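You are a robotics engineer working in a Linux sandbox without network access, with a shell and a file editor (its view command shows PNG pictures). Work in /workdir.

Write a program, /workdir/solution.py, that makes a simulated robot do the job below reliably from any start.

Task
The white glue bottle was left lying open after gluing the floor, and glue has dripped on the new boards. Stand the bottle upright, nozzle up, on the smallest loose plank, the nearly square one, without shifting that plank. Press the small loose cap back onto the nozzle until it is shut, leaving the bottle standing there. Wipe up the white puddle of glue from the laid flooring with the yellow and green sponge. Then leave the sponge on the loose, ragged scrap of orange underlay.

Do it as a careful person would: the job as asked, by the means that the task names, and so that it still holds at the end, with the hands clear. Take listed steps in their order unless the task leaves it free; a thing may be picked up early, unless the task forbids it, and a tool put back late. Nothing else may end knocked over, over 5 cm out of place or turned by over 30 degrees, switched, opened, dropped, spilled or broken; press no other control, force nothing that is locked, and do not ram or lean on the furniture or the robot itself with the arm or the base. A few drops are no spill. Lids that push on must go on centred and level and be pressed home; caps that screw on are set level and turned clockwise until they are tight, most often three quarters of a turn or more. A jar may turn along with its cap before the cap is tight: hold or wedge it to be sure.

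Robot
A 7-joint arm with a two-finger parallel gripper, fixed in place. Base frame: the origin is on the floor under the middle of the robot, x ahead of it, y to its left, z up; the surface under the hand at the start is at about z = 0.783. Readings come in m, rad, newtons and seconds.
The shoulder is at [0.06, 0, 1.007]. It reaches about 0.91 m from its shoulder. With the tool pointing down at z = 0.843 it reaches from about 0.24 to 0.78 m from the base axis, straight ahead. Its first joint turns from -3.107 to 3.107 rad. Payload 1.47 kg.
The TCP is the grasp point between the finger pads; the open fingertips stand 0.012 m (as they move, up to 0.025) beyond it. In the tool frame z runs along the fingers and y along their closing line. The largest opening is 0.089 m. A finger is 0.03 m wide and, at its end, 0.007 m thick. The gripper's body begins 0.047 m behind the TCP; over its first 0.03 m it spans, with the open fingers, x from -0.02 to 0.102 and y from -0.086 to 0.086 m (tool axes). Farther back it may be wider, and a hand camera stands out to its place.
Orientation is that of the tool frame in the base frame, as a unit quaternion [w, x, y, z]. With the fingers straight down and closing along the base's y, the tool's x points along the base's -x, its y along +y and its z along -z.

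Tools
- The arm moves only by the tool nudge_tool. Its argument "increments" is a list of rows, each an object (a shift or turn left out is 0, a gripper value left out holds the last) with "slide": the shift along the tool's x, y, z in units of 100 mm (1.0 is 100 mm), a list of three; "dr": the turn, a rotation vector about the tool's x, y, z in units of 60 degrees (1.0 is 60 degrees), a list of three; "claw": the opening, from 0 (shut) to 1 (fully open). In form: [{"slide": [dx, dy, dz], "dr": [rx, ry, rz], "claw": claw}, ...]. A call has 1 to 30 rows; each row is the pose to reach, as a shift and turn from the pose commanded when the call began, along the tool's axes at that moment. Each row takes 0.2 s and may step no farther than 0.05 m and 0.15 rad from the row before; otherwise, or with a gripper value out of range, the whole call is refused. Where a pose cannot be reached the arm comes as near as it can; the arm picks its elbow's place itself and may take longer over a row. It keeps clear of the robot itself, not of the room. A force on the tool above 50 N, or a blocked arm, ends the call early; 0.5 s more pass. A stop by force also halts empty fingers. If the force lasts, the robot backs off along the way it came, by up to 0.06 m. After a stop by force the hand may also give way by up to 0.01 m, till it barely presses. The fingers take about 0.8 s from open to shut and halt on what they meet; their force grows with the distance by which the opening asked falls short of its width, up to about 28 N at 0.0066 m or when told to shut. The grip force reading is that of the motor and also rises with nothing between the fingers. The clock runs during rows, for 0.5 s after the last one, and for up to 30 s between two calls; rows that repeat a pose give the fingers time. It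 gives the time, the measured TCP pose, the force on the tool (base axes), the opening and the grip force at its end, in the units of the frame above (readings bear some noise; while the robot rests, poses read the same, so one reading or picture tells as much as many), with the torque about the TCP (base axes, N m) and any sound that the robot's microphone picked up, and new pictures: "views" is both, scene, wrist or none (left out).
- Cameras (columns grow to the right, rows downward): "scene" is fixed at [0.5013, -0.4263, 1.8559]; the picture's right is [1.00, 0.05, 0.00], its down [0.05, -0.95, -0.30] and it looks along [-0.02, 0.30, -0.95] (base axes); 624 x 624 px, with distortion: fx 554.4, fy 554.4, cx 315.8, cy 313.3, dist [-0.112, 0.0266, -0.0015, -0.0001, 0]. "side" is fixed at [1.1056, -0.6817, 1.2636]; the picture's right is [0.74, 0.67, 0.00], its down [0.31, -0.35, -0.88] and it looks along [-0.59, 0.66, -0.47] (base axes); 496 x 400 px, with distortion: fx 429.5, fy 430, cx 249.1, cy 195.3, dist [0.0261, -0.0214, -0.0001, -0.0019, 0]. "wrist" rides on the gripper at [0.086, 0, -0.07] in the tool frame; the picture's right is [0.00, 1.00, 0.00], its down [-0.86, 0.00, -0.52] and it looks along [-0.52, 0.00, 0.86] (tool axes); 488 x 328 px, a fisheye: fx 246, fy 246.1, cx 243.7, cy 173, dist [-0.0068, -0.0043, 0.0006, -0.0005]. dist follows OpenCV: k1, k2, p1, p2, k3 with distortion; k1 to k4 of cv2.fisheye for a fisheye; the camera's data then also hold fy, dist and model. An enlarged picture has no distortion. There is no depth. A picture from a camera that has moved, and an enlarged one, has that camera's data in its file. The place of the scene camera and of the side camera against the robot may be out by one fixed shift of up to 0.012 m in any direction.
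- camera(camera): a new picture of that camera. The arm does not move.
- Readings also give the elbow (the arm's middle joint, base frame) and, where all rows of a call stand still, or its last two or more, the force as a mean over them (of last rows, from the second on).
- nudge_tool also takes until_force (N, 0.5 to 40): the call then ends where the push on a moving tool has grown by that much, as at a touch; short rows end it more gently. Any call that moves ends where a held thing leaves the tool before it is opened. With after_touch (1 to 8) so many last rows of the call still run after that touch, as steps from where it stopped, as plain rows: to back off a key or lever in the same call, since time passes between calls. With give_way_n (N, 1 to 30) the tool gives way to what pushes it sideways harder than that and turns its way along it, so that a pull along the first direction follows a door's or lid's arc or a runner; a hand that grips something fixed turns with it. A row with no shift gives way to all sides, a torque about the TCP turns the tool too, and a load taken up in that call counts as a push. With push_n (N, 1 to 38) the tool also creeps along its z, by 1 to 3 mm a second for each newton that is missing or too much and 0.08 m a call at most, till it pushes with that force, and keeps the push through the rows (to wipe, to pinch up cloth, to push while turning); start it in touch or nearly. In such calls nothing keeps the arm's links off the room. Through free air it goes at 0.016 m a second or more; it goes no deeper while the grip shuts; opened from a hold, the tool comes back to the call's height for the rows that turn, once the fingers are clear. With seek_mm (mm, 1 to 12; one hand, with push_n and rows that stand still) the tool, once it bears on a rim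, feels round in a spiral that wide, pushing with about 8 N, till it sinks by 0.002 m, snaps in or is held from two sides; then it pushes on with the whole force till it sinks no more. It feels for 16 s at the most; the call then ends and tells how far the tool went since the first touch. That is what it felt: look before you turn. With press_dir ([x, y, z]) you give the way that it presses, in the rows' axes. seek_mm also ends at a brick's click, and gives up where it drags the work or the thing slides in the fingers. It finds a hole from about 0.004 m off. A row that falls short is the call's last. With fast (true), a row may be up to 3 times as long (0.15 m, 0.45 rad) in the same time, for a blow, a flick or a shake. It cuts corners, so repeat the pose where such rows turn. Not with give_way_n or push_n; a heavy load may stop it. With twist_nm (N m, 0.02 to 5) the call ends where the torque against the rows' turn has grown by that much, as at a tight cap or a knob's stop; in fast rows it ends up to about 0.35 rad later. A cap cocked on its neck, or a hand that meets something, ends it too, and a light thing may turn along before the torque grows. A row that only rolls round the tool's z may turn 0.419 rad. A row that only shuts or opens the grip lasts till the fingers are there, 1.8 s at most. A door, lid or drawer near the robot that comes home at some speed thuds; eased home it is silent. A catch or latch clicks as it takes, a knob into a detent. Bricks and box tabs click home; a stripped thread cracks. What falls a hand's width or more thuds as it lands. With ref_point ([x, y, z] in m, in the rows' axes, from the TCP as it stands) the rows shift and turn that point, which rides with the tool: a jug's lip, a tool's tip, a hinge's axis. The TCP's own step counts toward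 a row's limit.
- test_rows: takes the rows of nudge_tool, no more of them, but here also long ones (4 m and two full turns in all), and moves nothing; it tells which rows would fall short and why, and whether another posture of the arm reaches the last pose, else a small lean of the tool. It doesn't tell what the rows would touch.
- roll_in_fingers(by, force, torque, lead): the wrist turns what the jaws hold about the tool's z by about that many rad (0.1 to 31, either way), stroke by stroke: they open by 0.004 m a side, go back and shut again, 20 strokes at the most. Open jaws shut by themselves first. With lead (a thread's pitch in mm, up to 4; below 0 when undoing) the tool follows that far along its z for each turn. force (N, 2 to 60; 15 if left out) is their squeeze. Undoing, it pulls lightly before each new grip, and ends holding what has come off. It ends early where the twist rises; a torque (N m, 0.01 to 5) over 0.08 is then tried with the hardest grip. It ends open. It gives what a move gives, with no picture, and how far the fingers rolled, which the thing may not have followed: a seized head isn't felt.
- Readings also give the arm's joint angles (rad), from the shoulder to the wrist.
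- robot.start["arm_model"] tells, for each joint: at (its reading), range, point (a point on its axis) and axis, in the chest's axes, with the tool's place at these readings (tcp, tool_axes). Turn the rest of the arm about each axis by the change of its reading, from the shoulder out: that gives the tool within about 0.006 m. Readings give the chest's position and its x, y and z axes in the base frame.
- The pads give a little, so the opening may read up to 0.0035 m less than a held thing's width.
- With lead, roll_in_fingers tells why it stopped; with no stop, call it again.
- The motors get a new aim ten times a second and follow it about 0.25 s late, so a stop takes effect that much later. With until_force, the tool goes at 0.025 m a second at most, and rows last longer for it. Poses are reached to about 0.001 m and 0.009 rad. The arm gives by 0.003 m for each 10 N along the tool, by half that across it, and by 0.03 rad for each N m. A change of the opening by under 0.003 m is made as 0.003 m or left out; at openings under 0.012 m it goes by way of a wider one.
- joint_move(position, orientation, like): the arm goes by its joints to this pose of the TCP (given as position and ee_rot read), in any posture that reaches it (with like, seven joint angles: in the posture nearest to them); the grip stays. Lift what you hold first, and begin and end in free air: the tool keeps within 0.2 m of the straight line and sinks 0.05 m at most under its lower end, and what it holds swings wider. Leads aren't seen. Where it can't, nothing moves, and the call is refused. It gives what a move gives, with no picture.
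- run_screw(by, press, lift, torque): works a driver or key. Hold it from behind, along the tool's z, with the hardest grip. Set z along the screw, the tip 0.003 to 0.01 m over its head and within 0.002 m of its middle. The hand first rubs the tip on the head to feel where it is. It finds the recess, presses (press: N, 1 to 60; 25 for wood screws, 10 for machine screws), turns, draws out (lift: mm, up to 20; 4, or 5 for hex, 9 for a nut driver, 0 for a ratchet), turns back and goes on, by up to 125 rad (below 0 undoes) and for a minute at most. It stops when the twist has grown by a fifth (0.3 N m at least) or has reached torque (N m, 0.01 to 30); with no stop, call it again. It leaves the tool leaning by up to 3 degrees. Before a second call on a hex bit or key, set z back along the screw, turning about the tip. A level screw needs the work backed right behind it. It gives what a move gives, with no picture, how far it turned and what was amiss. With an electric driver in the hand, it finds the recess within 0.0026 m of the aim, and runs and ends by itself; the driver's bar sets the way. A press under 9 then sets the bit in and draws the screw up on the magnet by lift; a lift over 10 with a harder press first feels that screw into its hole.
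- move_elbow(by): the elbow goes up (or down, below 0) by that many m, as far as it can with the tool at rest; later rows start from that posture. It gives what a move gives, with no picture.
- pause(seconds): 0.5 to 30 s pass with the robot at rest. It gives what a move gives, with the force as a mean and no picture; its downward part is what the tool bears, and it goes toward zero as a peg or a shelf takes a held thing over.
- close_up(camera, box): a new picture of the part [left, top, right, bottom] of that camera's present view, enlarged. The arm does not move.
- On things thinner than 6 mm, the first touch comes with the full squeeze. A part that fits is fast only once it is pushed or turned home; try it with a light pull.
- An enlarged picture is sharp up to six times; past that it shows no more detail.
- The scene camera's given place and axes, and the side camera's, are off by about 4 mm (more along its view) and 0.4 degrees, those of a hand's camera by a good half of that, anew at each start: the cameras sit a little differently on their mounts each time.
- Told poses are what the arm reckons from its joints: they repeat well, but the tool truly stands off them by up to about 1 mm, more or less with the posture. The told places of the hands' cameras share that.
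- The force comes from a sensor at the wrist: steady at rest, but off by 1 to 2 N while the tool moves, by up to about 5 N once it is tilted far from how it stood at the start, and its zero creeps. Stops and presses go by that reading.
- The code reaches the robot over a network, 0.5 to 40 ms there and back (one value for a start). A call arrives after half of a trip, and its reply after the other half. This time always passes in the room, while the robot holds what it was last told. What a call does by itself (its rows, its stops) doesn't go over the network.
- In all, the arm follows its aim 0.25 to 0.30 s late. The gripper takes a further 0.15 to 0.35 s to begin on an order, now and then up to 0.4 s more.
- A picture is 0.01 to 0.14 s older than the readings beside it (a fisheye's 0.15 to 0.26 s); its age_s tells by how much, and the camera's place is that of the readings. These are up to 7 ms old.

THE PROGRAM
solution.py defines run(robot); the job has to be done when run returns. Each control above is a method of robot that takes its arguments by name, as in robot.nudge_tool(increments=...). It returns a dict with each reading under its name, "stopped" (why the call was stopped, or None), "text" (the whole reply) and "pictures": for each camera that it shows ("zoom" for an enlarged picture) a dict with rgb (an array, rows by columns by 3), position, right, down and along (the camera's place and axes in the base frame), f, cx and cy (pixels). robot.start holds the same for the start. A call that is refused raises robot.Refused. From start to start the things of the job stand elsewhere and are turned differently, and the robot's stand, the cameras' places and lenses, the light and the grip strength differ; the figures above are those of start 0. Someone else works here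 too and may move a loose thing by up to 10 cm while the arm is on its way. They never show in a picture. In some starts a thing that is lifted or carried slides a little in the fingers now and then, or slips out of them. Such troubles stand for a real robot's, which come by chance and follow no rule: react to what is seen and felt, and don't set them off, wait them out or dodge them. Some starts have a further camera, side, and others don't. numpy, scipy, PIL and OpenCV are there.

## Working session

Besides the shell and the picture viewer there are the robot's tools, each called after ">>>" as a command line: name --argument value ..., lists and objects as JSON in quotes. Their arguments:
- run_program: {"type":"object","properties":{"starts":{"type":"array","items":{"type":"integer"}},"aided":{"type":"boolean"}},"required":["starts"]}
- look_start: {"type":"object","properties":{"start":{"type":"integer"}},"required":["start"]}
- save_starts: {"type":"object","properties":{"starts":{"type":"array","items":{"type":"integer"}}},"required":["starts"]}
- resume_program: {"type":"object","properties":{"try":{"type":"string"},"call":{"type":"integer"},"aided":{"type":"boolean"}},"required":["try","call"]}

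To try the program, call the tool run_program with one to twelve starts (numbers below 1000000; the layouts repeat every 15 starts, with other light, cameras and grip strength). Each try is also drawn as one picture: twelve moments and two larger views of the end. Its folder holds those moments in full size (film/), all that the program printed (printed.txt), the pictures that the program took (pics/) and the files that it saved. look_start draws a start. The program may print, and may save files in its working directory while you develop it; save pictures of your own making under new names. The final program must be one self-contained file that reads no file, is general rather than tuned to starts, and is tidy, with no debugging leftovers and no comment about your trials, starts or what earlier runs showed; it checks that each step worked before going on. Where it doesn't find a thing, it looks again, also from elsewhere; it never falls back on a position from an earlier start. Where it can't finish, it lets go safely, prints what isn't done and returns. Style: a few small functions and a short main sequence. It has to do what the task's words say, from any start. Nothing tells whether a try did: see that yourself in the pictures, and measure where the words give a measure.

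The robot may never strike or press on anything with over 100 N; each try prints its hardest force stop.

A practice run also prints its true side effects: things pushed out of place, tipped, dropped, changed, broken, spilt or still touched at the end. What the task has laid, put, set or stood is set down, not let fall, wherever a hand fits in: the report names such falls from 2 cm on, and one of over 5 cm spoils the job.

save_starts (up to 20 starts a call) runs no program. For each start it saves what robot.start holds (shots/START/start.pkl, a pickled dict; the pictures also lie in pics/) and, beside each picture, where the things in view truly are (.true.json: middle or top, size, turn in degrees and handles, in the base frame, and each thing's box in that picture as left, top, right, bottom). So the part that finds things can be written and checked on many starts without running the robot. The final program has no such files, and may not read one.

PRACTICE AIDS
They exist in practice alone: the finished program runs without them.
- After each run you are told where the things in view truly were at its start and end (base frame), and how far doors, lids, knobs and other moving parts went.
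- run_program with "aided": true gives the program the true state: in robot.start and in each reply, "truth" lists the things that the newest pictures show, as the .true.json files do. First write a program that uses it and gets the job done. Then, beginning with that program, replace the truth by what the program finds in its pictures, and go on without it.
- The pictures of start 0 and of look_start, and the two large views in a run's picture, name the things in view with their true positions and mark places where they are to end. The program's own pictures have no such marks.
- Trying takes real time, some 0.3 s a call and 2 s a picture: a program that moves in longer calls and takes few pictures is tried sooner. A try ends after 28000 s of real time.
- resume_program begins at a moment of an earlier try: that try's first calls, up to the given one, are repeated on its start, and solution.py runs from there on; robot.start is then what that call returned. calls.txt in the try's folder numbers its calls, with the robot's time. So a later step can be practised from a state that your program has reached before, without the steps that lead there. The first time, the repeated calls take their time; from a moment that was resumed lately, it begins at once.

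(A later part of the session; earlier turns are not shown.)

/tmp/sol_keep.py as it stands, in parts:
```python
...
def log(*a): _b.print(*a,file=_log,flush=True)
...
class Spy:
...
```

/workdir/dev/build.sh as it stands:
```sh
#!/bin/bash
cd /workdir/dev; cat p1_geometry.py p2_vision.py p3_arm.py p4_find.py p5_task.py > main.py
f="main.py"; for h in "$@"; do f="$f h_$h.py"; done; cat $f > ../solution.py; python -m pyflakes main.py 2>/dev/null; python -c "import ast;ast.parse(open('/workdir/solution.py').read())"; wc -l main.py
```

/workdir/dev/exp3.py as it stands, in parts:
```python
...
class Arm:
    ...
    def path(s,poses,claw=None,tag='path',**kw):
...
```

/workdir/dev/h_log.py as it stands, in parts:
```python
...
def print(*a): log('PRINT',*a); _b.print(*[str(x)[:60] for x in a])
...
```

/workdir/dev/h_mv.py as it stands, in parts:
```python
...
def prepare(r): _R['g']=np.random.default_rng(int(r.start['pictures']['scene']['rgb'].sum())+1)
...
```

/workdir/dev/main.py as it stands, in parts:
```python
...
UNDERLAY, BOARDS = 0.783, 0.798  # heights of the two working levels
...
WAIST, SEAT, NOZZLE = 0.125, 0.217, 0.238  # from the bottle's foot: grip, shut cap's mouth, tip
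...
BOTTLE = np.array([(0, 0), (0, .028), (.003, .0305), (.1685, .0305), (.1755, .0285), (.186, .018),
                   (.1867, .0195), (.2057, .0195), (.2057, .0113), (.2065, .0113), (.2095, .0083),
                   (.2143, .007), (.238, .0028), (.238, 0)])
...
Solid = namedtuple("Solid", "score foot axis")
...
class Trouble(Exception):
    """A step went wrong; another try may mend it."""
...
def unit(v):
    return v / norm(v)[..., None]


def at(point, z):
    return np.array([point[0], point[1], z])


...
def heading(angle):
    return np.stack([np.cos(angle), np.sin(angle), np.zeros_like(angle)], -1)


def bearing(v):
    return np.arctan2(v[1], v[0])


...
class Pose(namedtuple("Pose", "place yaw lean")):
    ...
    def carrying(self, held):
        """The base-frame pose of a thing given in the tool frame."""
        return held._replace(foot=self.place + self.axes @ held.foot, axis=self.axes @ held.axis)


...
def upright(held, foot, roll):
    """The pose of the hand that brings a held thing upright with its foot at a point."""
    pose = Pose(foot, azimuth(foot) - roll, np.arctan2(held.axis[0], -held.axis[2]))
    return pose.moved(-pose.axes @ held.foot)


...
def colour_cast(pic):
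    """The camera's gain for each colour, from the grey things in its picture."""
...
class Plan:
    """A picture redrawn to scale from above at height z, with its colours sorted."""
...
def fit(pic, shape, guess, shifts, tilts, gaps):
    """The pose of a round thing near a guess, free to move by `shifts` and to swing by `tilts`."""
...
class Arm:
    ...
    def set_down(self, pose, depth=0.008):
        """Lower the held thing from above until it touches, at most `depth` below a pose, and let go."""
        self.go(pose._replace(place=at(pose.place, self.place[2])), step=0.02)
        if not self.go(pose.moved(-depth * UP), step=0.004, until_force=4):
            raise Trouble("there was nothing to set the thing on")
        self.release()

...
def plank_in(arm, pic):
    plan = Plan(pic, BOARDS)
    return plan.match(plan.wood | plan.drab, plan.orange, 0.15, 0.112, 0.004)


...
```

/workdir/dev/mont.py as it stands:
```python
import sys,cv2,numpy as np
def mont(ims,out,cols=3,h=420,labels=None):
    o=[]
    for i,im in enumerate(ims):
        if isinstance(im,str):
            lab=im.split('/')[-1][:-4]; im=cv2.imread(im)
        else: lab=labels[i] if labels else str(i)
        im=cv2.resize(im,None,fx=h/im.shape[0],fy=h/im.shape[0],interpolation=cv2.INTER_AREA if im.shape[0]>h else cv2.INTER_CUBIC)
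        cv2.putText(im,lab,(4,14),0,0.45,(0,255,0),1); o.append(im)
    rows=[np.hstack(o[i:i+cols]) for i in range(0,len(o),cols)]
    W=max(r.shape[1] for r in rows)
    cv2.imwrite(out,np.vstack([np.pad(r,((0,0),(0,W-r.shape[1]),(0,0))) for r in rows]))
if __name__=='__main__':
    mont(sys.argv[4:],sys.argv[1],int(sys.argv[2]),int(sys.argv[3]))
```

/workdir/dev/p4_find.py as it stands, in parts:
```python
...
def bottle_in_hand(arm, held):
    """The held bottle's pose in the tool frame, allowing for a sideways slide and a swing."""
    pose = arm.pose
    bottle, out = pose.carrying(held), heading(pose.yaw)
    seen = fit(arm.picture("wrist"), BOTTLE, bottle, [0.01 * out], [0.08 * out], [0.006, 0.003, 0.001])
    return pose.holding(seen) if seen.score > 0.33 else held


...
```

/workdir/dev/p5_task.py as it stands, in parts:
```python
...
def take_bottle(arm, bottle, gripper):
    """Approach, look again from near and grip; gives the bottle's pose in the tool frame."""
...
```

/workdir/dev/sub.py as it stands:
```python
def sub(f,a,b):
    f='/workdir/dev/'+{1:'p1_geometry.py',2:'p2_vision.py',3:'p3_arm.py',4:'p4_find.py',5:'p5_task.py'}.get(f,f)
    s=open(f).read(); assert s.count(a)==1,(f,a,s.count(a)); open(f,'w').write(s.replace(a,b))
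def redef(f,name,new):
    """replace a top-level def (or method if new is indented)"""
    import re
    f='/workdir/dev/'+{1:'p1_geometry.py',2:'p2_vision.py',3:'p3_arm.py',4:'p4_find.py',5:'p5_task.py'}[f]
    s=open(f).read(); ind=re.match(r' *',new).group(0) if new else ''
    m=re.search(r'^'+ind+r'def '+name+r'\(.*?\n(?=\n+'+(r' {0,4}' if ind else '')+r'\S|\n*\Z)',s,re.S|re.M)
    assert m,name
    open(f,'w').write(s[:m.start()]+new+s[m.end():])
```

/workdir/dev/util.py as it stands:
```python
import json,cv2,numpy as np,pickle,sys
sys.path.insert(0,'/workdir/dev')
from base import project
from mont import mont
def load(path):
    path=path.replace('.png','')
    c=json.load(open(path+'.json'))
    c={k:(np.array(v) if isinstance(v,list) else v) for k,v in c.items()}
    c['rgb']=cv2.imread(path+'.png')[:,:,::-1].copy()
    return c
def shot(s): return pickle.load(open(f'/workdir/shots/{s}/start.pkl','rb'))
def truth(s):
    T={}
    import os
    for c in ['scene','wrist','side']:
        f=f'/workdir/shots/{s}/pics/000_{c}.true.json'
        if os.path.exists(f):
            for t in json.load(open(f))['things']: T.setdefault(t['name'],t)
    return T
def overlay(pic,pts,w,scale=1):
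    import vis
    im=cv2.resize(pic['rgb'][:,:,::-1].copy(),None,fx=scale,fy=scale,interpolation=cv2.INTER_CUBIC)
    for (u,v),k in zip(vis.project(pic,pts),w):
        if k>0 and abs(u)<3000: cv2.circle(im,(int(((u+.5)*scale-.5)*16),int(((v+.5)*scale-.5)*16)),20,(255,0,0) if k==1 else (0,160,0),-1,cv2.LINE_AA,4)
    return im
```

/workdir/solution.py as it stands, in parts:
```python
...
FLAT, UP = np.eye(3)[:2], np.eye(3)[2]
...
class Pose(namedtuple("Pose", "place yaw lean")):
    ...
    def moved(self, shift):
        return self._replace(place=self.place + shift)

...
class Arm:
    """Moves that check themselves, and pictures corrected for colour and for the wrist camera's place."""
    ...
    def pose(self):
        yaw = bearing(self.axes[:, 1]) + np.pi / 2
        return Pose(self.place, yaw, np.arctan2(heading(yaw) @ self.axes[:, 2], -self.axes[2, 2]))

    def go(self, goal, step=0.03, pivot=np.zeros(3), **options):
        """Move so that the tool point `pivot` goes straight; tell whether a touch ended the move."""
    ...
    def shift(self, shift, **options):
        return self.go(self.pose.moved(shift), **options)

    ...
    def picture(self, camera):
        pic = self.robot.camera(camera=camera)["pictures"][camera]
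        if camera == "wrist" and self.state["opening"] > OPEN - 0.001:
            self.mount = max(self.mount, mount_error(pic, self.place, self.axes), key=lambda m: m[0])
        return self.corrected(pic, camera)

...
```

View /workdir/pics/m.png

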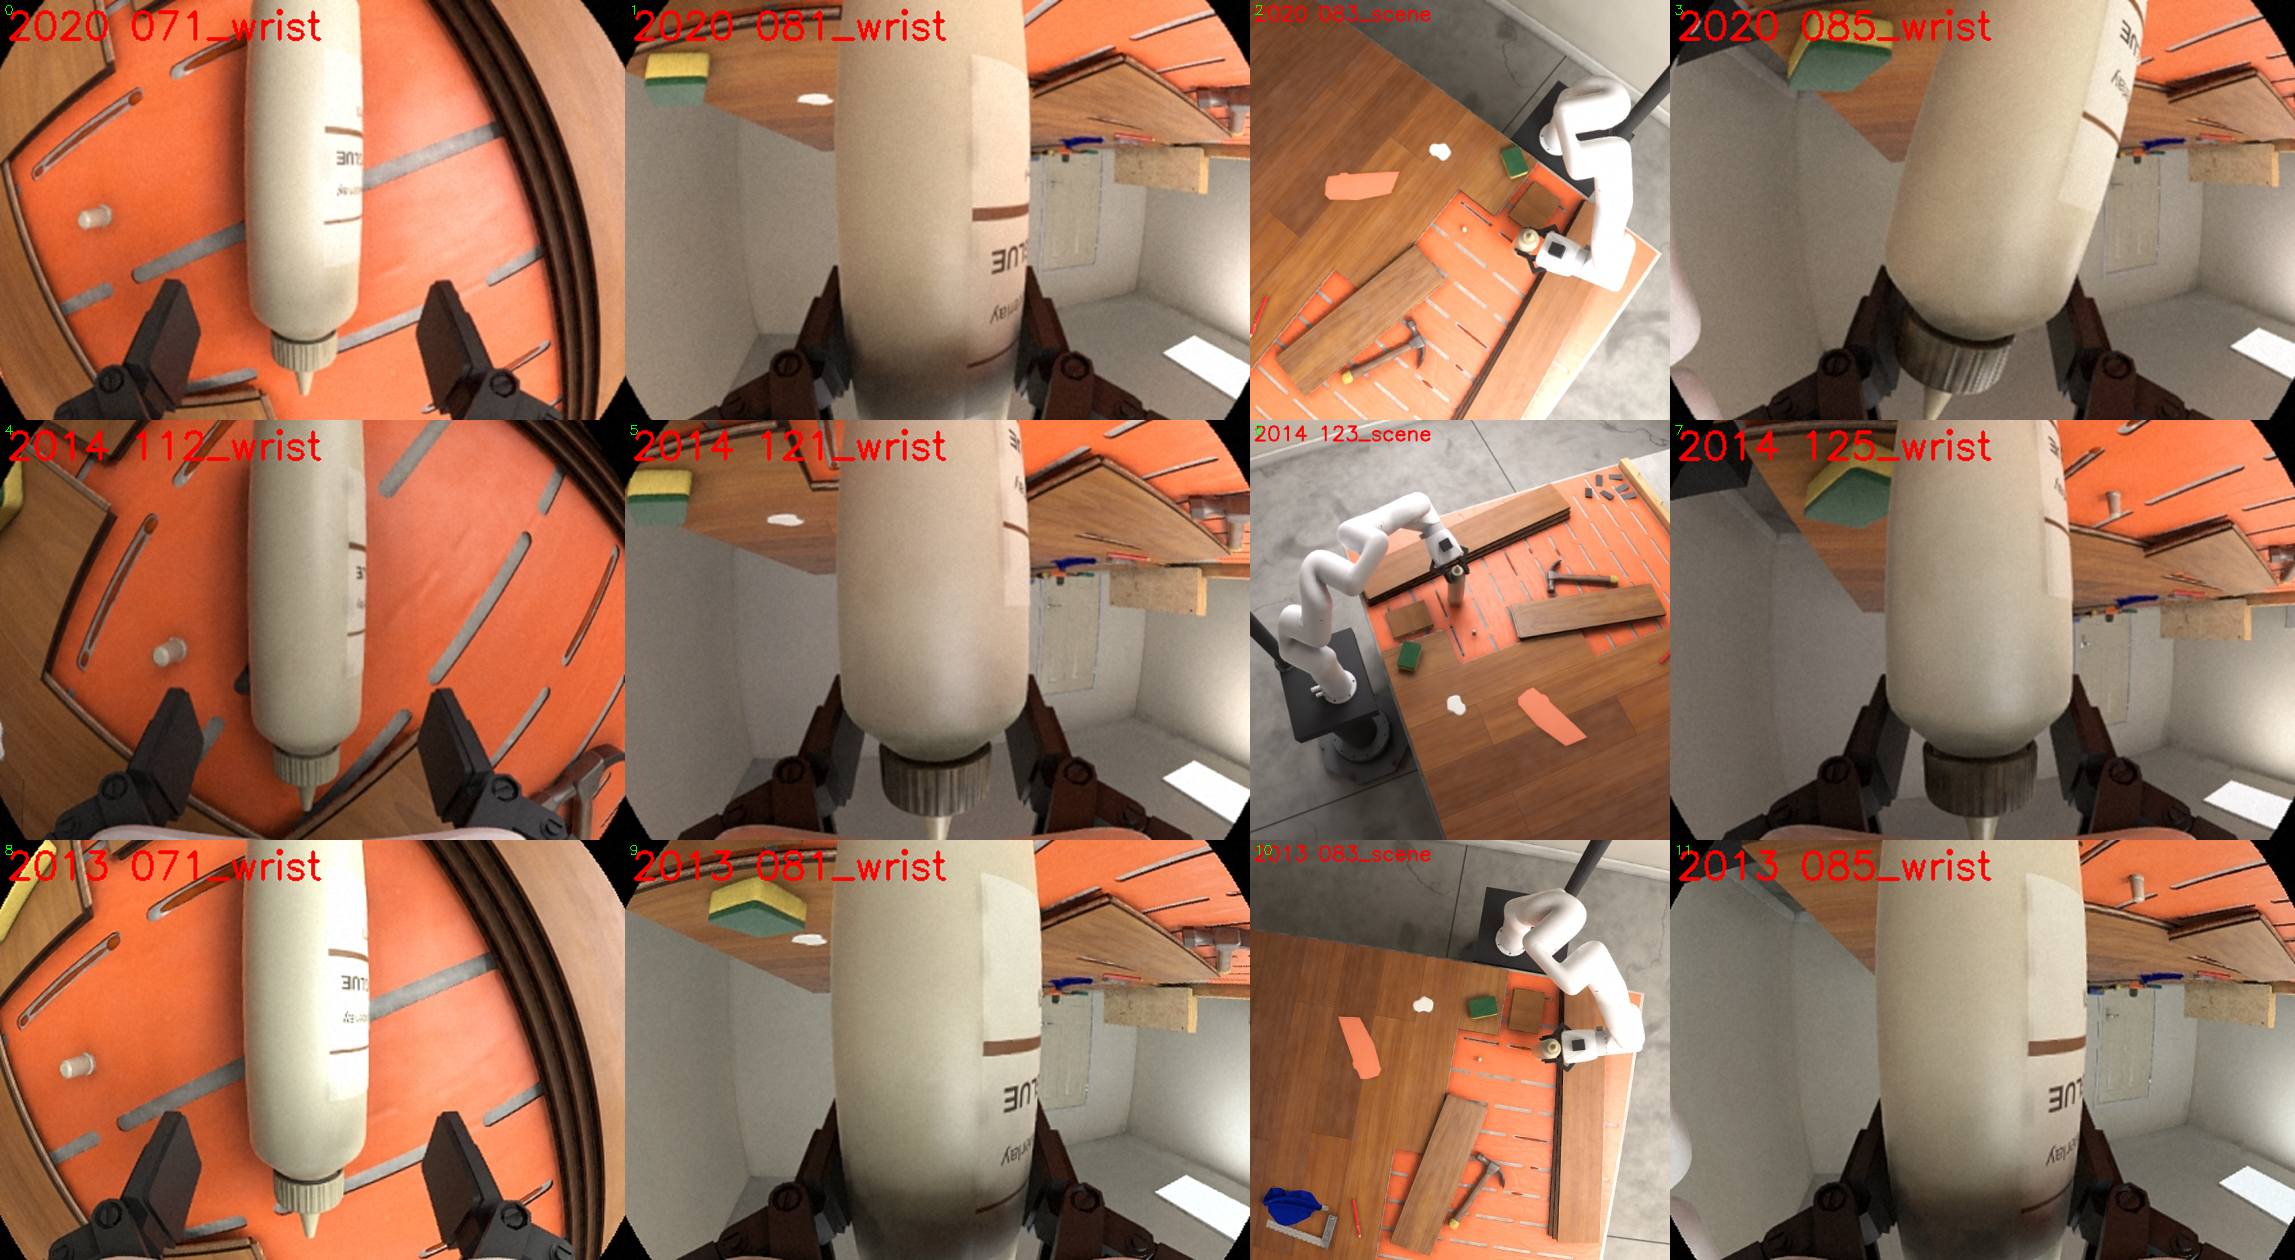

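```bash
cd /workdir; cat dev/h_res.py dev/h_x.py dev/drop.sh dev/L.sh; ls runs | tail -50 | tr '\n' ' '; f=$(ls runs/035*/log.txt | head -1); grep -n -B8 -A10 bottle_in_hand $f | cut -c1-230 | head -50
```

```text
def prepare(r):
    r.start={**r.pause(seconds=.5),'pictures':{c:r.camera(camera=c)['pictures'][c] for c in ('scene','wrist')}}

ROUNDS=4
def take_sponge(*a):
    _b.print('CAPPED'); raise Trouble('x')
_adv=advance
def advance(arm,job):
    try: _adv(arm,job)
    except Trouble as t:
        if str(t)!='x': raise
        job['done']=4
#!/bin/bash
# drop.sh what salt stop
cd /workdir/dev; sed "s/@WHAT@/$1/; s/@SALT@/$2/; s/@STOP@/$3/" h_drop.py > h_tmp.py; ./build.sh log tmp
#!/bin/bash
sed 's/ q \[[^]]*\] F/ F/; s/array//g; s/np.float[0-9]*//g; s/  */ /g; s/[()]//g; s/\(\.[0-9]\{3\}\)[0-9]*/\1/g; s/stopped in row//; s/the force on the tool changed by//; s/{.until_force.: /uf/' | grep -v '^resting' | cut -c1-${1:-130}
029_start186 029_start191 029_start192 029_start193 029_start194 029_start195 029_start196 029_start197 030_start175 031_start192 032_start186 033_start197 034_start198 034_start199 034_start200 034_start201 034_start202 034_start203 034_start204 034_start205 035_start206 035_start207 035_start208 035_start209 035_start210 035_start211 036_start1000 036_start1001 036_start1002 036_start1003 036_start1004 036_start1005 036_start1006 036_start1007 036_start1008 036_start1009 036_start1010 036_start1011 037_start2012 037_start2013 037_start2014 037_start2015 037_start2016 037_start2017 037_start2018 037_start2019 037_start2020 037_start2021 037_start2022 037_start2023 93-  85 nudge 134.8 [0.5891, 0.0935, 0.8696] q [0.4, 0.6, -0.1, 1.5, -0.1, 1.4, 2.6] F [1.4, -0.5, 0.8] 0.0888 0.1   
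94-bottle_near [178s] (0.61, array([ 0.4843, -0.0147,  0.8111]), array([0.6893, 0.7244, 0.0011])) err [ 2.4  1.5 -1.8] tilt 90
95-  87 nudge 140.4 [0.5848, 0.0911, 0.8649] q [0.4, 0.6, -0.2, 1.5, -0.1, 1.4, 2.6] F [0.9, -0.6, 0.0] 0.0888 0.1   
96-  88 nudge 141.2 [0.585, 0.0913, 0.8652] q [0.4, 0.6, -0.2, 1.5, -0.1, 1.4, 2.6] F [1.1, -0.5, 0.0] 0.0888 0.1   
97-  89 nudge 144.2 [0.5694, 0.0752, 0.8088] q [0.4, 0.6, -0.2, 1.7, -0.1, 1.2, 2.6] F [1.0, -0.6, 0.3] 0.0888 0.0 {'until_force': 5}  
98-  90 nudge 146.1 [0.5693, 0.0754, 0.809] q [0.4, 0.6, -0.2, 1.7, -0.1, 1.2, 2.6] F [1.3, -0.3, 0.0] 0.0596 27.5   
99-  91 nudge 147.4 [0.5694, 0.0756, 0.8438] q [0.4, 0.5, -0.2, 1.7, -0.1, 1.3, 2.6] F [0.8, -0.8, -4.7] 0.0596 27.7   
100-  92 nudge 152.1 [0.4844, -0.0124, 0.9725] q [-0.1, 0.3, -0.5, 2.0, 1.0, 1.8, 0.7] F [-2.8, -0.5, -3.2] 0.0596 27.7   
101:bottle_in_hand [193s] (0.4, array([ 0.115 , -0.0007,  0.0458]), array([-0.9252,  0.0014, -0.3796])) err [0.  3.4 3.7] tilt 0
102-  94 nudge 153.0 [0.4837, -0.0098, 0.9716] q [-0.1, 0.3, -0.5, 2.0, 1.0, 1.8, 0.7] F [-2.8, -0.8, -3.6] 0.0596 27.9   
103-  96 nudge 155.8 [0.2834, 0.052, 0.9718] q [-0.1, -0.2, -0.4, 2.5, 0.6, 1.8, 0.6] F [-2.1, -0.7, -2.5] 0.0596 27.7   
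104:bottle_in_hand [198s] (0.44, array([ 0.1171, -0.0007,  0.0405]), array([-0.9391,  0.0014, -0.3437])) err [-0.3  1.9  4. ] tilt 1
105-  98 nudge 156.8 [0.2832, 0.0522, 0.9722] q [-0.1, -0.2, -0.5, 2.5, 0.6, 1.8, 0.6] F [-2.2, -0.7, -2.9] 0.0596 27.2   
106-  99 nudge 160.1 [0.2826, 0.0537, 0.9261] q [-0.1, -0.1, -0.5, 2.6, 0.7, 1.7, 0.4] F [-2.2, -0.7, -2.5] 0.0596 27.4 {'until_force': 4} stopped in row 14: the force on the tool changed b 
107-  100 nudge 161.5 [0.2827, 0.0536, 0.926] q [-0.1, -0.1, -0.5, 2.6, 0.7, 1.7, 0.4] F [-2.2, -0.8, 1.9] 0.0888 0.1   
108-  101 nudge 162.8 [0.3115, -0.0365, 0.9606] q [-0.2, 0.1, -0.5, 2.3, 0.6, 1.9, 0.4] F [-2.5, -0.7, 1.6] 0.0888 0.1   
109-  102 nudge 163.6 [0.3114, -0.0365, 0.9603] q [-0.2, 0.1, -0.5, 2.3, 0.6, 1.9, 0.4] F [-2.4, -0.6, 1.5] 0.0888 0.0   
110-  103 nudge 165.4 [0.3119, -0.0357, 1.1302] q [-0.2, -0.1, -0.5, 2.0, 0.7, 2.3, 0.7] F [-2.9, -0.7, 1.9] 0.0888 0.0   
111-  104 nudge 168.7 [0.312, -0.0361, 1.1297] q [-0.2, -0.7, 0.0, 2.2, 0.0, 1.7, 1.1] F [-0.5, -0.1, 0.2] 0.0888 0.1   
112-  105 joint 170.8 [0.1155, -0.3249, 1.1296] q [-1.4, -0.5, -0.0, 2.0, -0.0, 1.6, 0.0] F [0.1, 0.2, 0.3] 0.0888 0.0   
113-  106 nudge 171.6 [0.117, -0.3258, 1.1297] q [-1.3, -0.5, -0.0, 2.0, -0.0, 1.6, 0.0] F [-0.1, 0.0, 0.3] 0.0888 0.1   
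114-plank_in [214s] (0.85, array([0.3275, 0.0475, 0.798 ]), np.float64(0.0)) err [-0.5 10.5  8. ] tilt 0
--
132-  126 nudge 196.3 [0.3115, -0.034, 0.9594] q [-0.2, 0.1, -0.5, 2.3, 0.6, 1.9, 0.4] F [-2.5, -0.7, 1.5] 0.0888 0.0   
133-bottle_near [243s] (0.51, array([0.2827, 0.0529, 0.798 ]), array([0., 0., 1.])) err [-1.3  0.9  0. ] tilt 0
134-  128 nudge 197.2 [0.3085, -0.024, 0.9559] q [-0.1, 0.1, -0.5, 2.3, 0.6, 1.9, 0.4] F [-2.4, -0.6, 1.6] 0.0888 0.1   
135-  129 nudge 198.0 [0.3086, -0.0242, 0.9561] q [-0.1, 0.0, -0.5, 2.3, 0.6, 1.9, 0.4] F [-2.4, -0.6, 1.5] 0.0888 0.1   
136-  130 nudge 202.2 [0.2821, 0.0542, 0.9219] q [-0.1, -0.1, -0.4, 2.6, 0.7, 1.7, 0.4] F [-2.6, -0.7, 1.6] 0.0888 0.0 {'until_force': 5}  
137-  131 nudge 204.0 [0.2822, 0.0542, 0.9221] q [-0.1, -0.1, -0.4, 2.6, 0.7, 1.7, 0.4] F [-2.7, -1.0, 1.5] 0.0596 27.8   
138-  132 nudge 205.4 [0.2816, 0.0538, 0.9572] q [-0.1, -0.2, -0.4, 2.6, 0.6, 1.7, 0.5] F [-2.3, -0.6, -3.0] 0.0596 27.4   
139-  133 nudge 206.2 [0.2819, 0.0546, 0.9723] q [-0.1, -0.2, -0.4, 2.5, 0.6, 1.8, 0.6] F [-2.5, -0.3, -3.0] 0.0596 27.9   
140:bottle_in_hand [254s] (0.49, array([ 0.1162, -0.    ,  0.0438]), array([-0.9296,  0.    , -0.3685])) err [ 0.6 -0.4  0.2] tilt 0
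141-  135 nudge 207.2 [0.282, 0.0544, 0.9713] q [-0.1, -0.2, -0.4, 2.5, 0.6, 1.8, 0.6] F [-2.3, -0.5, -3.1] 0.0596 27.8   
142-  137 nudge 208.4 [0.3326, 0.0404, 0.9726] q [-0.1, -0.1, -0.4, 2.4, 0.7, 1.8, 0.6] F [-2.4, -1.0, -3.2] 0.0596 27.1   
143:bottle_in_hand [258s] (0.47, array([ 0.1162, -0.    ,  0.0435]), array([-0.9334,  0.    , -0.3588])) err [-0.1  0.3  0.5] tilt 0
144-  139 nudge 209.3 [0.3318, 0.0393, 0.9727] q [-0.1, -0.1, -0.5, 2.4, 0.7, 1.8, 0.6] F [-2.4, -0.6, -3.5] 0.0596 27.7   
145-  140 nudge 212.9 [0.3324, 0.0394, 0.9225] q [-0.1, 0.0, -0.4, 2.5, 0.8, 1.7, 0.5] F [-2.4, -0.7, -3.0] 0.0596 27.7 {'until_force': 4} stopped in row 15: the force on the tool changed b 
146-  141 nudge 214.2 [0.3324, 0.0394, 0.9225] q [-0.1, 0.0, -0.4, 2.5, 0.8, 1.7, 0.5] F [-2.3, -0.8, 1.6] 0.0888 0.0   
147-  142 nudge 215.6 [0.3533, -0.0517, 0.9583] q [-0.2, 0.2, -0.5, 2.2, 0.7, 1.9, 0.4] F [-2.5, -0.7, 1.5] 0.0888 0.3   
148-  143 nudge 216.4 [0.3533, -0.0519, 0.9583] q [-0.2, 0.2, -0.5, 2.2, 0.7, 1.9, 0.4] F [-2.4, -0.8, 1.6] 0.0888 0.0   
149-  144 nudge 218.1 [0.3528, -0.0516, 1.1304] q [-0.2, -0.0, -0.5, 1.9, 0.7, 2.2, 0.8] F [-2.5, -0.5, 1.3] 0.0888 0.0   
150-  145 nudge 221.5 [0.3527, -0.0516, 1.1298] q [-0.2, -0.6, -0.0, 2.1, -0.0, 1.6, 1.2] F [-0.4, 0.8, 0.6] 0.0888 0.1   
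151-  146 joint 223.6 [0.116, -0.3256, 1.1293] q [-1.4, -0.5, -0.0, 2.0, -0.0, 1.6, 0.0] F [-0.2, 0.1, -0.2] 0.0888 0.1   
152-  147 nudge 224.4 [0.1161, -0.3244, 1.1305] q [-1.3, -0.5, -0.0, 2.0, -0.0, 1.6, 0.0] F [0.1, -0.1, -0.2] 0.0888 0.1   
153-plank_in [273s] (0.82, array([0.329 , 0.0473, 0.798 ]), np.float64(-0.012427859290799006)) err [ 1.  10.3  8. ] tilt 0
```

```bash
cd /workdir/dev; cp ../solution.py keep_036.py; cat > h_t1.py <<'E'

def run(robot):
    r=Spy(robot); prepare(r); arm=Arm(r); arm.picked=arm.pose; arm.width=0.0596
    log(r.start['position'],r.start['wrist_force'],r.start['moment'])
    goal=arm.pose.moved(np.array([-0.139,-0.04,0]))
    for k in range(3):
        try:
            t=arm.go(goal,step=0.02,until_force=3)
        except Trouble as e: log('T',e); break
        log(t,arm.state['text'][:600])
        arm.picture('wrist')
        if not t: break
        log(r.pause(seconds=1)['text'][:500])
        arm.shift(0.004*UP); log(arm.state['text'][:400])
        arm.shift(0.02*UP); log(arm.state['text'][:400]); goal=goal.moved(0.024*UP)
E
./build.sh log res t1
```

```text
1079 main.py
```

>>> resume_program --try "037_start2020" --call 67 --aided true

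```text
start 2020: the program ran to its end; ended at 111 s after 4 calls; force stops 0; side effects: glue bottle is still touched; sponge was laid on the spill, not wiped over it; picture: runs/038_start2020/film.png
truly, at the start (base frame, m): floor glue bottle middle [0.7, 0.128, 0.813], turned -73.0 degrees; short plank middle [0.328, 0.087, 0.79], turned 0.0 degrees; sponge middle [0.251, -0.057, 0.814]; underlay scrap middle [0.621, -0.417, 0.799], turned 175.0 degrees; nozzle cap middle [0.53, -0.05, 0.796], turned -90.0 degrees
truly, at the end (base frame, m): floor glue bottle middle [0.465, 0.126, 0.902], turned -158.0 degrees; short plank middle [0.328, 0.087, 0.79], turned 0.0 degrees; sponge middle [0.251, -0.057, 0.814]; underlay scrap middle [0.621, -0.417, 0.799], turned 175.0 degrees; nozzle cap middle [0.53, -0.05, 0.796], turned -90.0 degrees; full plank middle [0.651, 0.333, 0.805], turned -83.0 degrees; full plank middle [0.647, 0.324, 0.79], turned -84.0 degrees; full plank middle [0.655, 0.342, 0.82], turned -82.0 degrees
```

```bash
cd /workdir; cat $(ls -d runs/038*)/log.txt | cut -c1-330
```

```text
  1 pause 109.9 [0.4733, 0.1316, 0.972] q [0.4, 0.3, 0.5, 1.9, -1.0, 1.8, -0.7] F [0.3, 1.6, -5.3] 0.06 25.7   
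[0.4733, 0.1316, 0.972] [0.3, 1.6, -5.3] [-0.19, -0.01, -0.09]
  4 nudge 111.3 [0.4655, 0.1295, 0.9722] q [0.4, 0.3, 0.5, 2.0, -1.0, 1.8, -0.7] F [-0.3, 1.1, -0.6] 0.0608 0.3 {'until_force': 3} stopped in row 1: the force on the tool changed by 
T the fingers lost their hold
```

```bash
cd /workdir; cat > dev/t_slide.py <<'E'
import sys,glob; sys.path.insert(0,'/workdir/dev')
from util import load as _load,mont
exec(open('/workdir/dev/main.py').read())
np.set_printoptions(precision=3,suppress=True,linewidth=200)
num=lambda f:int(f.split('/')[-1].split('_')[0])
for d in sorted(glob.glob('/workdir/runs/03[67]*')):
    for f in sorted(glob.glob(d+'/pics/*_wrist.png'),key=num):
        p=_load(f)
        if not (p['position'][2]<0.95 and abs(p['along'][2])<0.35): continue
        y=p['right']; z=0.86*p['along']-0.52*p['down']; z=unit(z); x=np.cross(y,z); A=np.column_stack([x,y,z])
        place=p['position']-A@(0.086,0,-0.07)
        yaw=bearing(y)+np.pi/2; out=heading(yaw)
        b=Solid(0,place-WAIST*UP-0.002*z,UP)
        res=[]
        for s in (0,0.02,0.04,0.05,0.06,0.07):
            r=fit(p,BOTTLE,b._replace(foot=b.foot-s*UP),[0.01*out,0.003*UP],[0.08*out],[0.006,0.003,0.001]); res.append(r.score)
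        print(d[-4:],num(f),np.array(res))
E
python dev/t_slide.py
python - <<'E'
import sys,glob; sys.path.insert(0,'/workdir/dev')
from util import load as _load,mont
exec(open('/workdir/dev/main.py').read())
np.set_printoptions(precision=3,suppress=True,linewidth=200)
num=lambda f:int(f.split('/')[-1].split('_')[0])
for d,lo in (('037_start2020',97),('037_start2014',136)):
    d='/workdir/runs/'+d
    casts={c:colour_cast(_load(d+f'/pics/000_{c}.png')) for c in ('scene','wrist')}
    for f in [f for f in sorted(glob.glob(d+'/pics/*.png'),key=num) if num(f)>=lo][:7]:
        p=_load(f); p['cast']=casts[f.split('_')[-1][:-4]]
        print(f[-30:],plank_in(None,p))
E
```

```text
1000 81 [0.357 0.377 0.321 0.306 0.314 0.304]
1000 85 [0.357 0.372 0.321 0.317 0.317 0.294]
1001 81 [0.481 0.472 0.46  0.325 0.309 0.296]
1001 85 [0.478 0.476 0.478 0.342 0.413 0.342]
1002 81 [0.457 0.417 0.351 0.376 0.368 0.33 ]
1002 85 [0.436 0.435 0.439 0.404 0.411 0.366]
1003 81 [0.511 0.502 0.484 0.416 0.377 0.249]
1003 85 [0.479 0.488 0.432 0.375 0.42  0.403]
1004 82 [0.472 0.485 0.499 0.466 0.404 0.308]
1005 87 [0.422 0.448 0.426 0.334 0.32  0.309]
1005 91 [0.419 0.462 0.465 0.355 0.344 0.317]
1006 88 [0.405 0.404 0.391 0.354 0.302 0.298]
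1006 92 [0.328 0.351 0.35  0.35  0.284 0.303]
1007 81 [0.387 0.357 0.313 0.318 0.285 0.27 ]
1007 85 [0.397 0.36  0.321 0.27  0.262 0.29 ]
1008 87 [0.452 0.441 0.429 0.367 0.375 0.366]
1008 91 [0.508 0.505 0.481 0.416 0.326 0.33 ]
1009 88 [0.463 0.461 0.435 0.352 0.379 0.319]
1009 92 [0.492 0.462 0.455 0.417 0.411 0.284]
1010 81 [0.339 0.349 0.364 0.325 0.28  0.323]
1010 85 [0.369 0.344 0.371 0.339 0.305 0.331]
1011 81 [0.368 0.344 0.349 0.339 0.327 0.297]
1011 86 [0.323 0.334 0.322 0.314 0.32  0.26 ]
2012 88 [0.464 0.452 0.439 0.382 0.355 0.347]
2012 92 [0.442 0.47  0.464 0.409 0.38  0.324]
2013 81 [0.469 0.471 0.466 0.426 0.382 0.342]
2013 85 [0.504 0.497 0.492 0.464 0.412 0.375]
2014 121 [0.379 0.378 0.347 0.299 0.461 0.394]
2014 125 [0.391 0.375 0.354 0.389 0.438 0.489]
2015 118 [0.263 0.262 0.274 0.256 0.281 0.268]
2015 126 [0.493 0.467 0.451 0.405 0.283 0.29 ]
2015 130 [0.527 0.492 0.484 0.468 0.436 0.367]
2016 82 [0.339 0.337 0.331 0.334 0.32  0.302]
2016 86 [0.342 0.343 0.344 0.325 0.299 0.284]
2017 81 [0.493 0.469 0.466 0.437 0.397 0.347]
2018 81 [0.459 0.449 0.458 0.324 0.298 0.25 ]
2018 85 [0.449 0.467 0.474 0.382 0.366 0.28 ]
2019 81 [0.379 0.345 0.329 0.309 0.289 0.295]
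2019 85 [0.332 0.36  0.333 0.345 0.296 0.265]
2020 81 [0.389 0.391 0.328 0.342 0.329 0.265]
2020 85 [0.254 0.259 0.247 0.247 0.234 0.281]
2021 82 [0.479 0.468 0.464 0.344 0.26  0.251]
2021 86 [0.48  0.483 0.485 0.389 0.305 0.377]
2022 82 [0.441 0.459 0.439 0.26  0.233 0.33 ]
2022 86 [0.455 0.45  0.452 0.394 0.3   0.319]
2023 81 [0.498 0.49  0.455 0.31  0.292 0.299]
2023 85 [0.508 0.497 0.433 0.394 0.414 0.38 ]
7_start2020/pics/097_scene.png Patch(score=np.float32(0.5686728), middle=array([0.327, 0.082, 0.798]), yaw=np.float64(0.06532436382675912))
7_start2020/pics/103_scene.png Patch(score=np.float32(0.56903774), middle=array([0.327, 0.082, 0.798]), yaw=np.float64(0.06532436382675912))
7_start2020/pics/108_wrist.png Patch(score=np.float32(0.5281692), middle=array([0.326, 0.083, 0.798]), yaw=np.float64(0.04363323129985824))
7_start2020/pics/114_wrist.png Patch(score=np.float32(0.45050892), middle=array([ 0.381, -0.065,  0.798]), yaw=np.float64(-1.3823696804407857))
7_start2020/pics/120_wrist.png Patch(score=np.float32(0.5229947), middle=array([ 0.751, -0.057,  0.798]), yaw=np.float64(0.0))
7_start2020/pics/126_wrist.png Patch(score=np.float32(0.5193532), middle=array([ 0.753, -0.056,  0.798]), yaw=np.float64(-0.09273952221120564))
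7_start2020/pics/131_wrist.png Patch(score=np.float32(0.5302625), middle=array([ 0.747, -0.05 ,  0.798]), yaw=np.float64(-0.05300555216798674))
7_start2014/pics/136_scene.png Patch(score=np.float32(0.5367241), middle=array([0.353, 0.131, 0.798]), yaw=np.float64(0.03738436641183869))
7_start2014/pics/141_scene.png Patch(score=np.float32(0.5348996), middle=array([0.353, 0.131, 0.798]), yaw=np.float64(0.03738436641183869))
7_start2014/pics/146_wrist.png Patch(score=np.float32(0.5019814), middle=array([0.355, 0.141, 0.798]), yaw=np.float64(0.0))
7_start2014/pics/152_wrist.png Patch(score=np.float32(0.48264638), middle=array([ 0.434, -0.017,  0.798]), yaw=np.float64(1.5707963267948966))
7_start2014/pics/157_wrist.png Patch(score=np.float32(0.5346212), middle=array([ 0.8  , -0.015,  0.798]), yaw=np.float64(0.0))
7_start2014/pics/163_wrist.png Patch(score=np.float32(0.52784), middle=array([ 0.806, -0.005,  0.798]), yaw=np.float64(-0.05444254713244627))
7_start2014/pics/169_wrist.png Patch(score=np.float32(0.52911246), middle=array([0.799, 0.003, 0.798]), yaw=np.float64(-0.06778467075034311))
```

```bash
cd /workdir/dev; python - <<'E'
from sub import *
redef(5,'stand_bottle','''def carry(arm, goal):
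    """Move the upright bottle by feel; if it has slid down and stands on its foot, leave it standing there."""
    if arm.go(goal, step=0.005, until_force=3):
        arm.set_down(arm.pose, 0.07)
        raise Trouble("the bottle slid down in the fingers")


def stand_bottle(arm, bottle, spot):
    """Raise the bottle about its foot, feel that it hangs free, and carry it to a spot on the boards' level."""
    held = take_bottle(arm, bottle, raising_grip)
    roll, height = np.copysign(1.48, arm.pose.roll), BOARDS + 0.05
    arm.shift(0.035 * UP, step=0.01)
    arm.go(upright(held, at(arm.pose.carrying(held).foot, height), roll), pivot=held.foot)
    held = bottle_in_hand(arm, held)
    hanging = upright(held, at(arm.pose.carrying(held).foot, height), roll)
    carry(arm, hanging.moved(-0.03 * UP))
    if Plan(arm.picture("scene"), BOARDS, spot[:2], 0.035).orange.mean() > 0.1:
        raise Trouble("the plank is not where it was seen")
    carry(arm, hanging)
    carry(arm, upright(held, at(spot, height), roll))
    arm.set_down(upright(bottle_in_hand(arm, held), at(spot, BOARDS), roll), 0.015)
''')
E
grep -n -A32 "^def carry" p5_task.py; cat > h_y.py <<'E'

ROUNDS=9
def cap_on(*a):
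    _b.print('STOOD'); raise Trouble('x')
_adv=advance
def advance(arm,job):
    try: _adv(arm,job)
    except Trouble as t:
        if str(t)!='x': raise
        job['done']=4
E
./build.sh log y
```

```text
89:def carry(arm, goal):
90-    """Move the upright bottle by feel; if it has slid down and stands on its foot, leave it standing there."""
91-    if arm.go(goal, step=0.005, until_force=3):
92-        arm.set_down(arm.pose, 0.07)
93-        raise Trouble("the bottle slid down in the fingers")
94-
95-
96-def stand_bottle(arm, bottle, spot):
97-    """Raise the bottle about its foot, feel that it hangs free, and carry it to a spot on the boards' level."""
98-    held = take_bottle(arm, bottle, raising_grip)
99-    roll, height = np.copysign(1.48, arm.pose.roll), BOARDS + 0.05
100-    arm.shift(0.035 * UP, step=0.01)
101-    arm.go(upright(held, at(arm.pose.carrying(held).foot, height), roll), pivot=held.foot)
102-    held = bottle_in_hand(arm, held)
103-    hanging = upright(held, at(arm.pose.carrying(held).foot, height), roll)
104-    carry(arm, hanging.moved(-0.03 * UP))
105-    if Plan(arm.picture("scene"), BOARDS, spot[:2], 0.035).orange.mean() > 0.1:
106-        raise Trouble("the plank is not where it was seen")
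107-    carry(arm, hanging)
108-    carry(arm, upright(held, at(spot, height), roll))
109-    arm.set_down(upright(bottle_in_hand(arm, held), at(spot, BOARDS), roll), 0.015)
110-
111-
112-def examine_bottle(arm, plank, bottle):
113-    """Whether the bottle stands on the plank, and its pose from a closer look."""
114-    pic = arm.look_at(bottle.foot + 0.1 * bottle.axis)
115-    if not standing(bottle):
116-        return False, bottle_near(pic, bottle)
117-    offset = heading(plank.yaw + np.array([0, np.pi / 2])) @ (bottle.foot - plank.middle)
118-    placed = np.all(abs(offset) < (0.045, 0.03))
119-    guesses = (bottle._replace(foot=at(bottle.foot, level)) for level in (BOARDS, BOARDS if placed else UNDERLAY))
120-    return placed, neck_near(arm, best(fit(pic, BOTTLE, guess, 0.012 * FLAT, [], [0.006, 0.003, 0.001])
121-                                       for guess in guesses))
1088 main.py
```

>>> run_program --starts '[2014,2020,2015,1007,2019,2017]' --aided true

```text
start 2014: the program ran to its end; ended at 213 s after 133 calls; force stops 0; side effects: sponge was laid on the spill, not wiped over it; picture: runs/039_start2014/film.png
truly, at the start (base frame, m): floor glue bottle middle [0.75, 0.178, 0.813], turned -73.0 degrees; short plank middle [0.378, 0.137, 0.79], turned 0.0 degrees; sponge middle [0.332, -0.01, 0.814]; underlay scrap middle [0.704, -0.385, 0.799], turned -25.0 degrees; nozzle cap middle [0.58, 0.0, 0.796], turned -90.0 degrees
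truly, at the end (base frame, m): floor glue bottle middle [0.387, 0.142, 0.917], turned -135.0 degrees; short plank middle [0.378, 0.137, 0.79], turned 0.0 degrees; sponge middle [0.332, -0.01, 0.814]; underlay scrap middle [0.704, -0.385, 0.799], turned -25.0 degrees; nozzle cap middle [0.58, 0.0, 0.796], turned -90.0 degrees
Looking again: the fingers lost their hold
Looking again: the fingers lost their hold
STOOD
The job is done.
real 232s

start 2020: the program ran to its end; ended at 251 s after 165 calls; force stops 0; side effects: sponge was laid on the spill, not wiped over it; picture: runs/039_start2020/film.png
truly, at the start (base frame, m): floor glue bottle middle [0.7, 0.128, 0.813], turned -73.0 degrees; short plank middle [0.328, 0.087, 0.79], turned 0.0 degrees; sponge middle [0.251, -0.057, 0.814]; underlay scrap middle [0.621, -0.417, 0.799], turned 175.0 degrees; nozzle cap middle [0.53, -0.05, 0.796], turned -90.0 degrees
truly, at the end (base frame, m): floor glue bottle middle [0.331, 0.089, 0.917], turned 6.0 degrees; short plank middle [0.328, 0.087, 0.79], turned 0.0 degrees; sponge middle [0.251, -0.057, 0.814]; underlay scrap middle [0.621, -0.417, 0.799], turned 175.0 degrees; nozzle cap middle [0.53, -0.05, 0.796], turned -90.0 degrees
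Looking again: the fingers lost their hold
Looking again: the fingers lost their hold
STOOD
The job is done.
real 253s

start 2015: the program ran to its end; ended at 205 s after 135 calls; force stops 0; side effects: sponge was laid on the spill, not wiped over it; picture: runs/039_start2015/film.png
truly, at the start (base frame, m): floor glue bottle middle [0.7, 0.278, 0.813], turned -73.0 degrees; short plank middle [0.328, 0.237, 0.79], turned 0.0 degrees; sponge middle [0.274, 0.077, 0.814]; underlay scrap middle [0.641, -0.357, 0.799], turned -130.0 degrees; nozzle cap middle [0.53, 0.1, 0.796], turned -90.0 degrees
truly, at the end (base frame, m): floor glue bottle middle [0.326, 0.242, 0.917], turned -131.0 degrees; short plank middle [0.328, 0.237, 0.79], turned 0.0 degrees; sponge middle [0.274, 0.077, 0.814]; underlay scrap middle [0.641, -0.357, 0.799], turned -130.0 degrees; nozzle cap middle [0.53, 0.1, 0.796], turned -90.0 degrees
Looking again: the fingers lost their hold
STOOD
The job is done.
real 216s

start 1007: the program ran to its end; ended at 146 s after 95 calls; force stops 0; side effects: sponge was laid on the spill, not wiped over it; picture: runs/039_start1007/film.png
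truly, at the start (base frame, m): floor glue bottle middle [0.75, 0.128, 0.813], turned -73.0 degrees; short plank middle [0.378, 0.087, 0.79], turned 0.0 degrees; sponge middle [0.403, -0.135, 0.814]; underlay scrap middle [0.706, -0.488, 0.799], turned -46.0 degrees; nozzle cap middle [0.58, -0.05, 0.796], turned -90.0 degrees
truly, at the end (base frame, m): floor glue bottle middle [0.384, 0.087, 0.917], turned -161.0 degrees; short plank middle [0.378, 0.087, 0.79], turned 0.0 degrees; sponge middle [0.403, -0.135, 0.814]; underlay scrap middle [0.706, -0.488, 0.799], turned -46.0 degrees; nozzle cap middle [0.58, -0.05, 0.796], turned -90.0 degrees
STOOD
The job is done.
real 167s

start 2019: the program ran to its end; ended at 381 s after 243 calls; force stops 0; side effects: sponge was laid on the spill, not wiped over it; picture: runs/039_start2019/film.png
truly, at the start (base frame, m): floor glue bottle middle [0.75, 0.428, 0.813], turned -73.0 degrees; short plank middle [0.378, 0.387, 0.79], turned 0.0 degrees; sponge middle [0.361, 0.233, 0.814]; underlay scrap middle [0.772, -0.169, 0.799], turned -161.0 degrees; nozzle cap middle [0.58, 0.25, 0.796], turned -90.0 degrees
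truly, at the end (base frame, m): floor glue bottle middle [0.694, 0.353, 0.813], turned 20.0 degrees; short plank middle [0.378, 0.387, 0.79], turned 0.0 degrees; sponge middle [0.361, 0.233, 0.814]; underlay scrap middle [0.772, -0.169, 0.799], turned -161.0 degrees; nozzle cap middle [0.58, 0.25, 0.796], turned -90.0 degrees
Looking again: the fingers lost their hold
Looking again: the fingers lost their hold
Looking again: a pose was out of reach
Looking again: the bottle is out of reach
Looking again: the bottle is out of reach
Looking again: the bottle is out of reach
Looking again: the bottle is out of reach
Looking again: the bottle is out of reach
Not done: standing the bottle on the plank; shutting the cap; wiping u
real 405s

start 2017: the program ran to its end; ended at 151 s after 95 calls; force stops 0; side effects: sponge was laid on the spill, not wiped over it; picture: runs/039_start2017/film.png
truly, at the start (base frame, m): floor glue bottle middle [0.8, 0.128, 0.813], turned -73.0 degrees; short plank middle [0.428, 0.087, 0.79], turned 0.0 degrees; sponge middle [0.478, -0.145, 0.814]; underlay scrap middle [0.707, -0.456, 0.799], turned -3.0 degrees; nozzle cap middle [0.63, -0.05, 0.796], turned -90.0 degrees
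truly, at the end (base frame, m): floor glue bottle middle [0.429, 0.089, 0.917], turned 28.0 degrees; short plank middle [0.428, 0.087, 0.79], turned 0.0 degrees; sponge middle [0.478, -0.145, 0.814]; underlay scrap middle [0.707, -0.456, 0.799], turned -3.0 degrees; nozzle cap middle [0.63, -0.05, 0.796], turned -90.0 degrees
STOOD
The job is done.
real 165s
```

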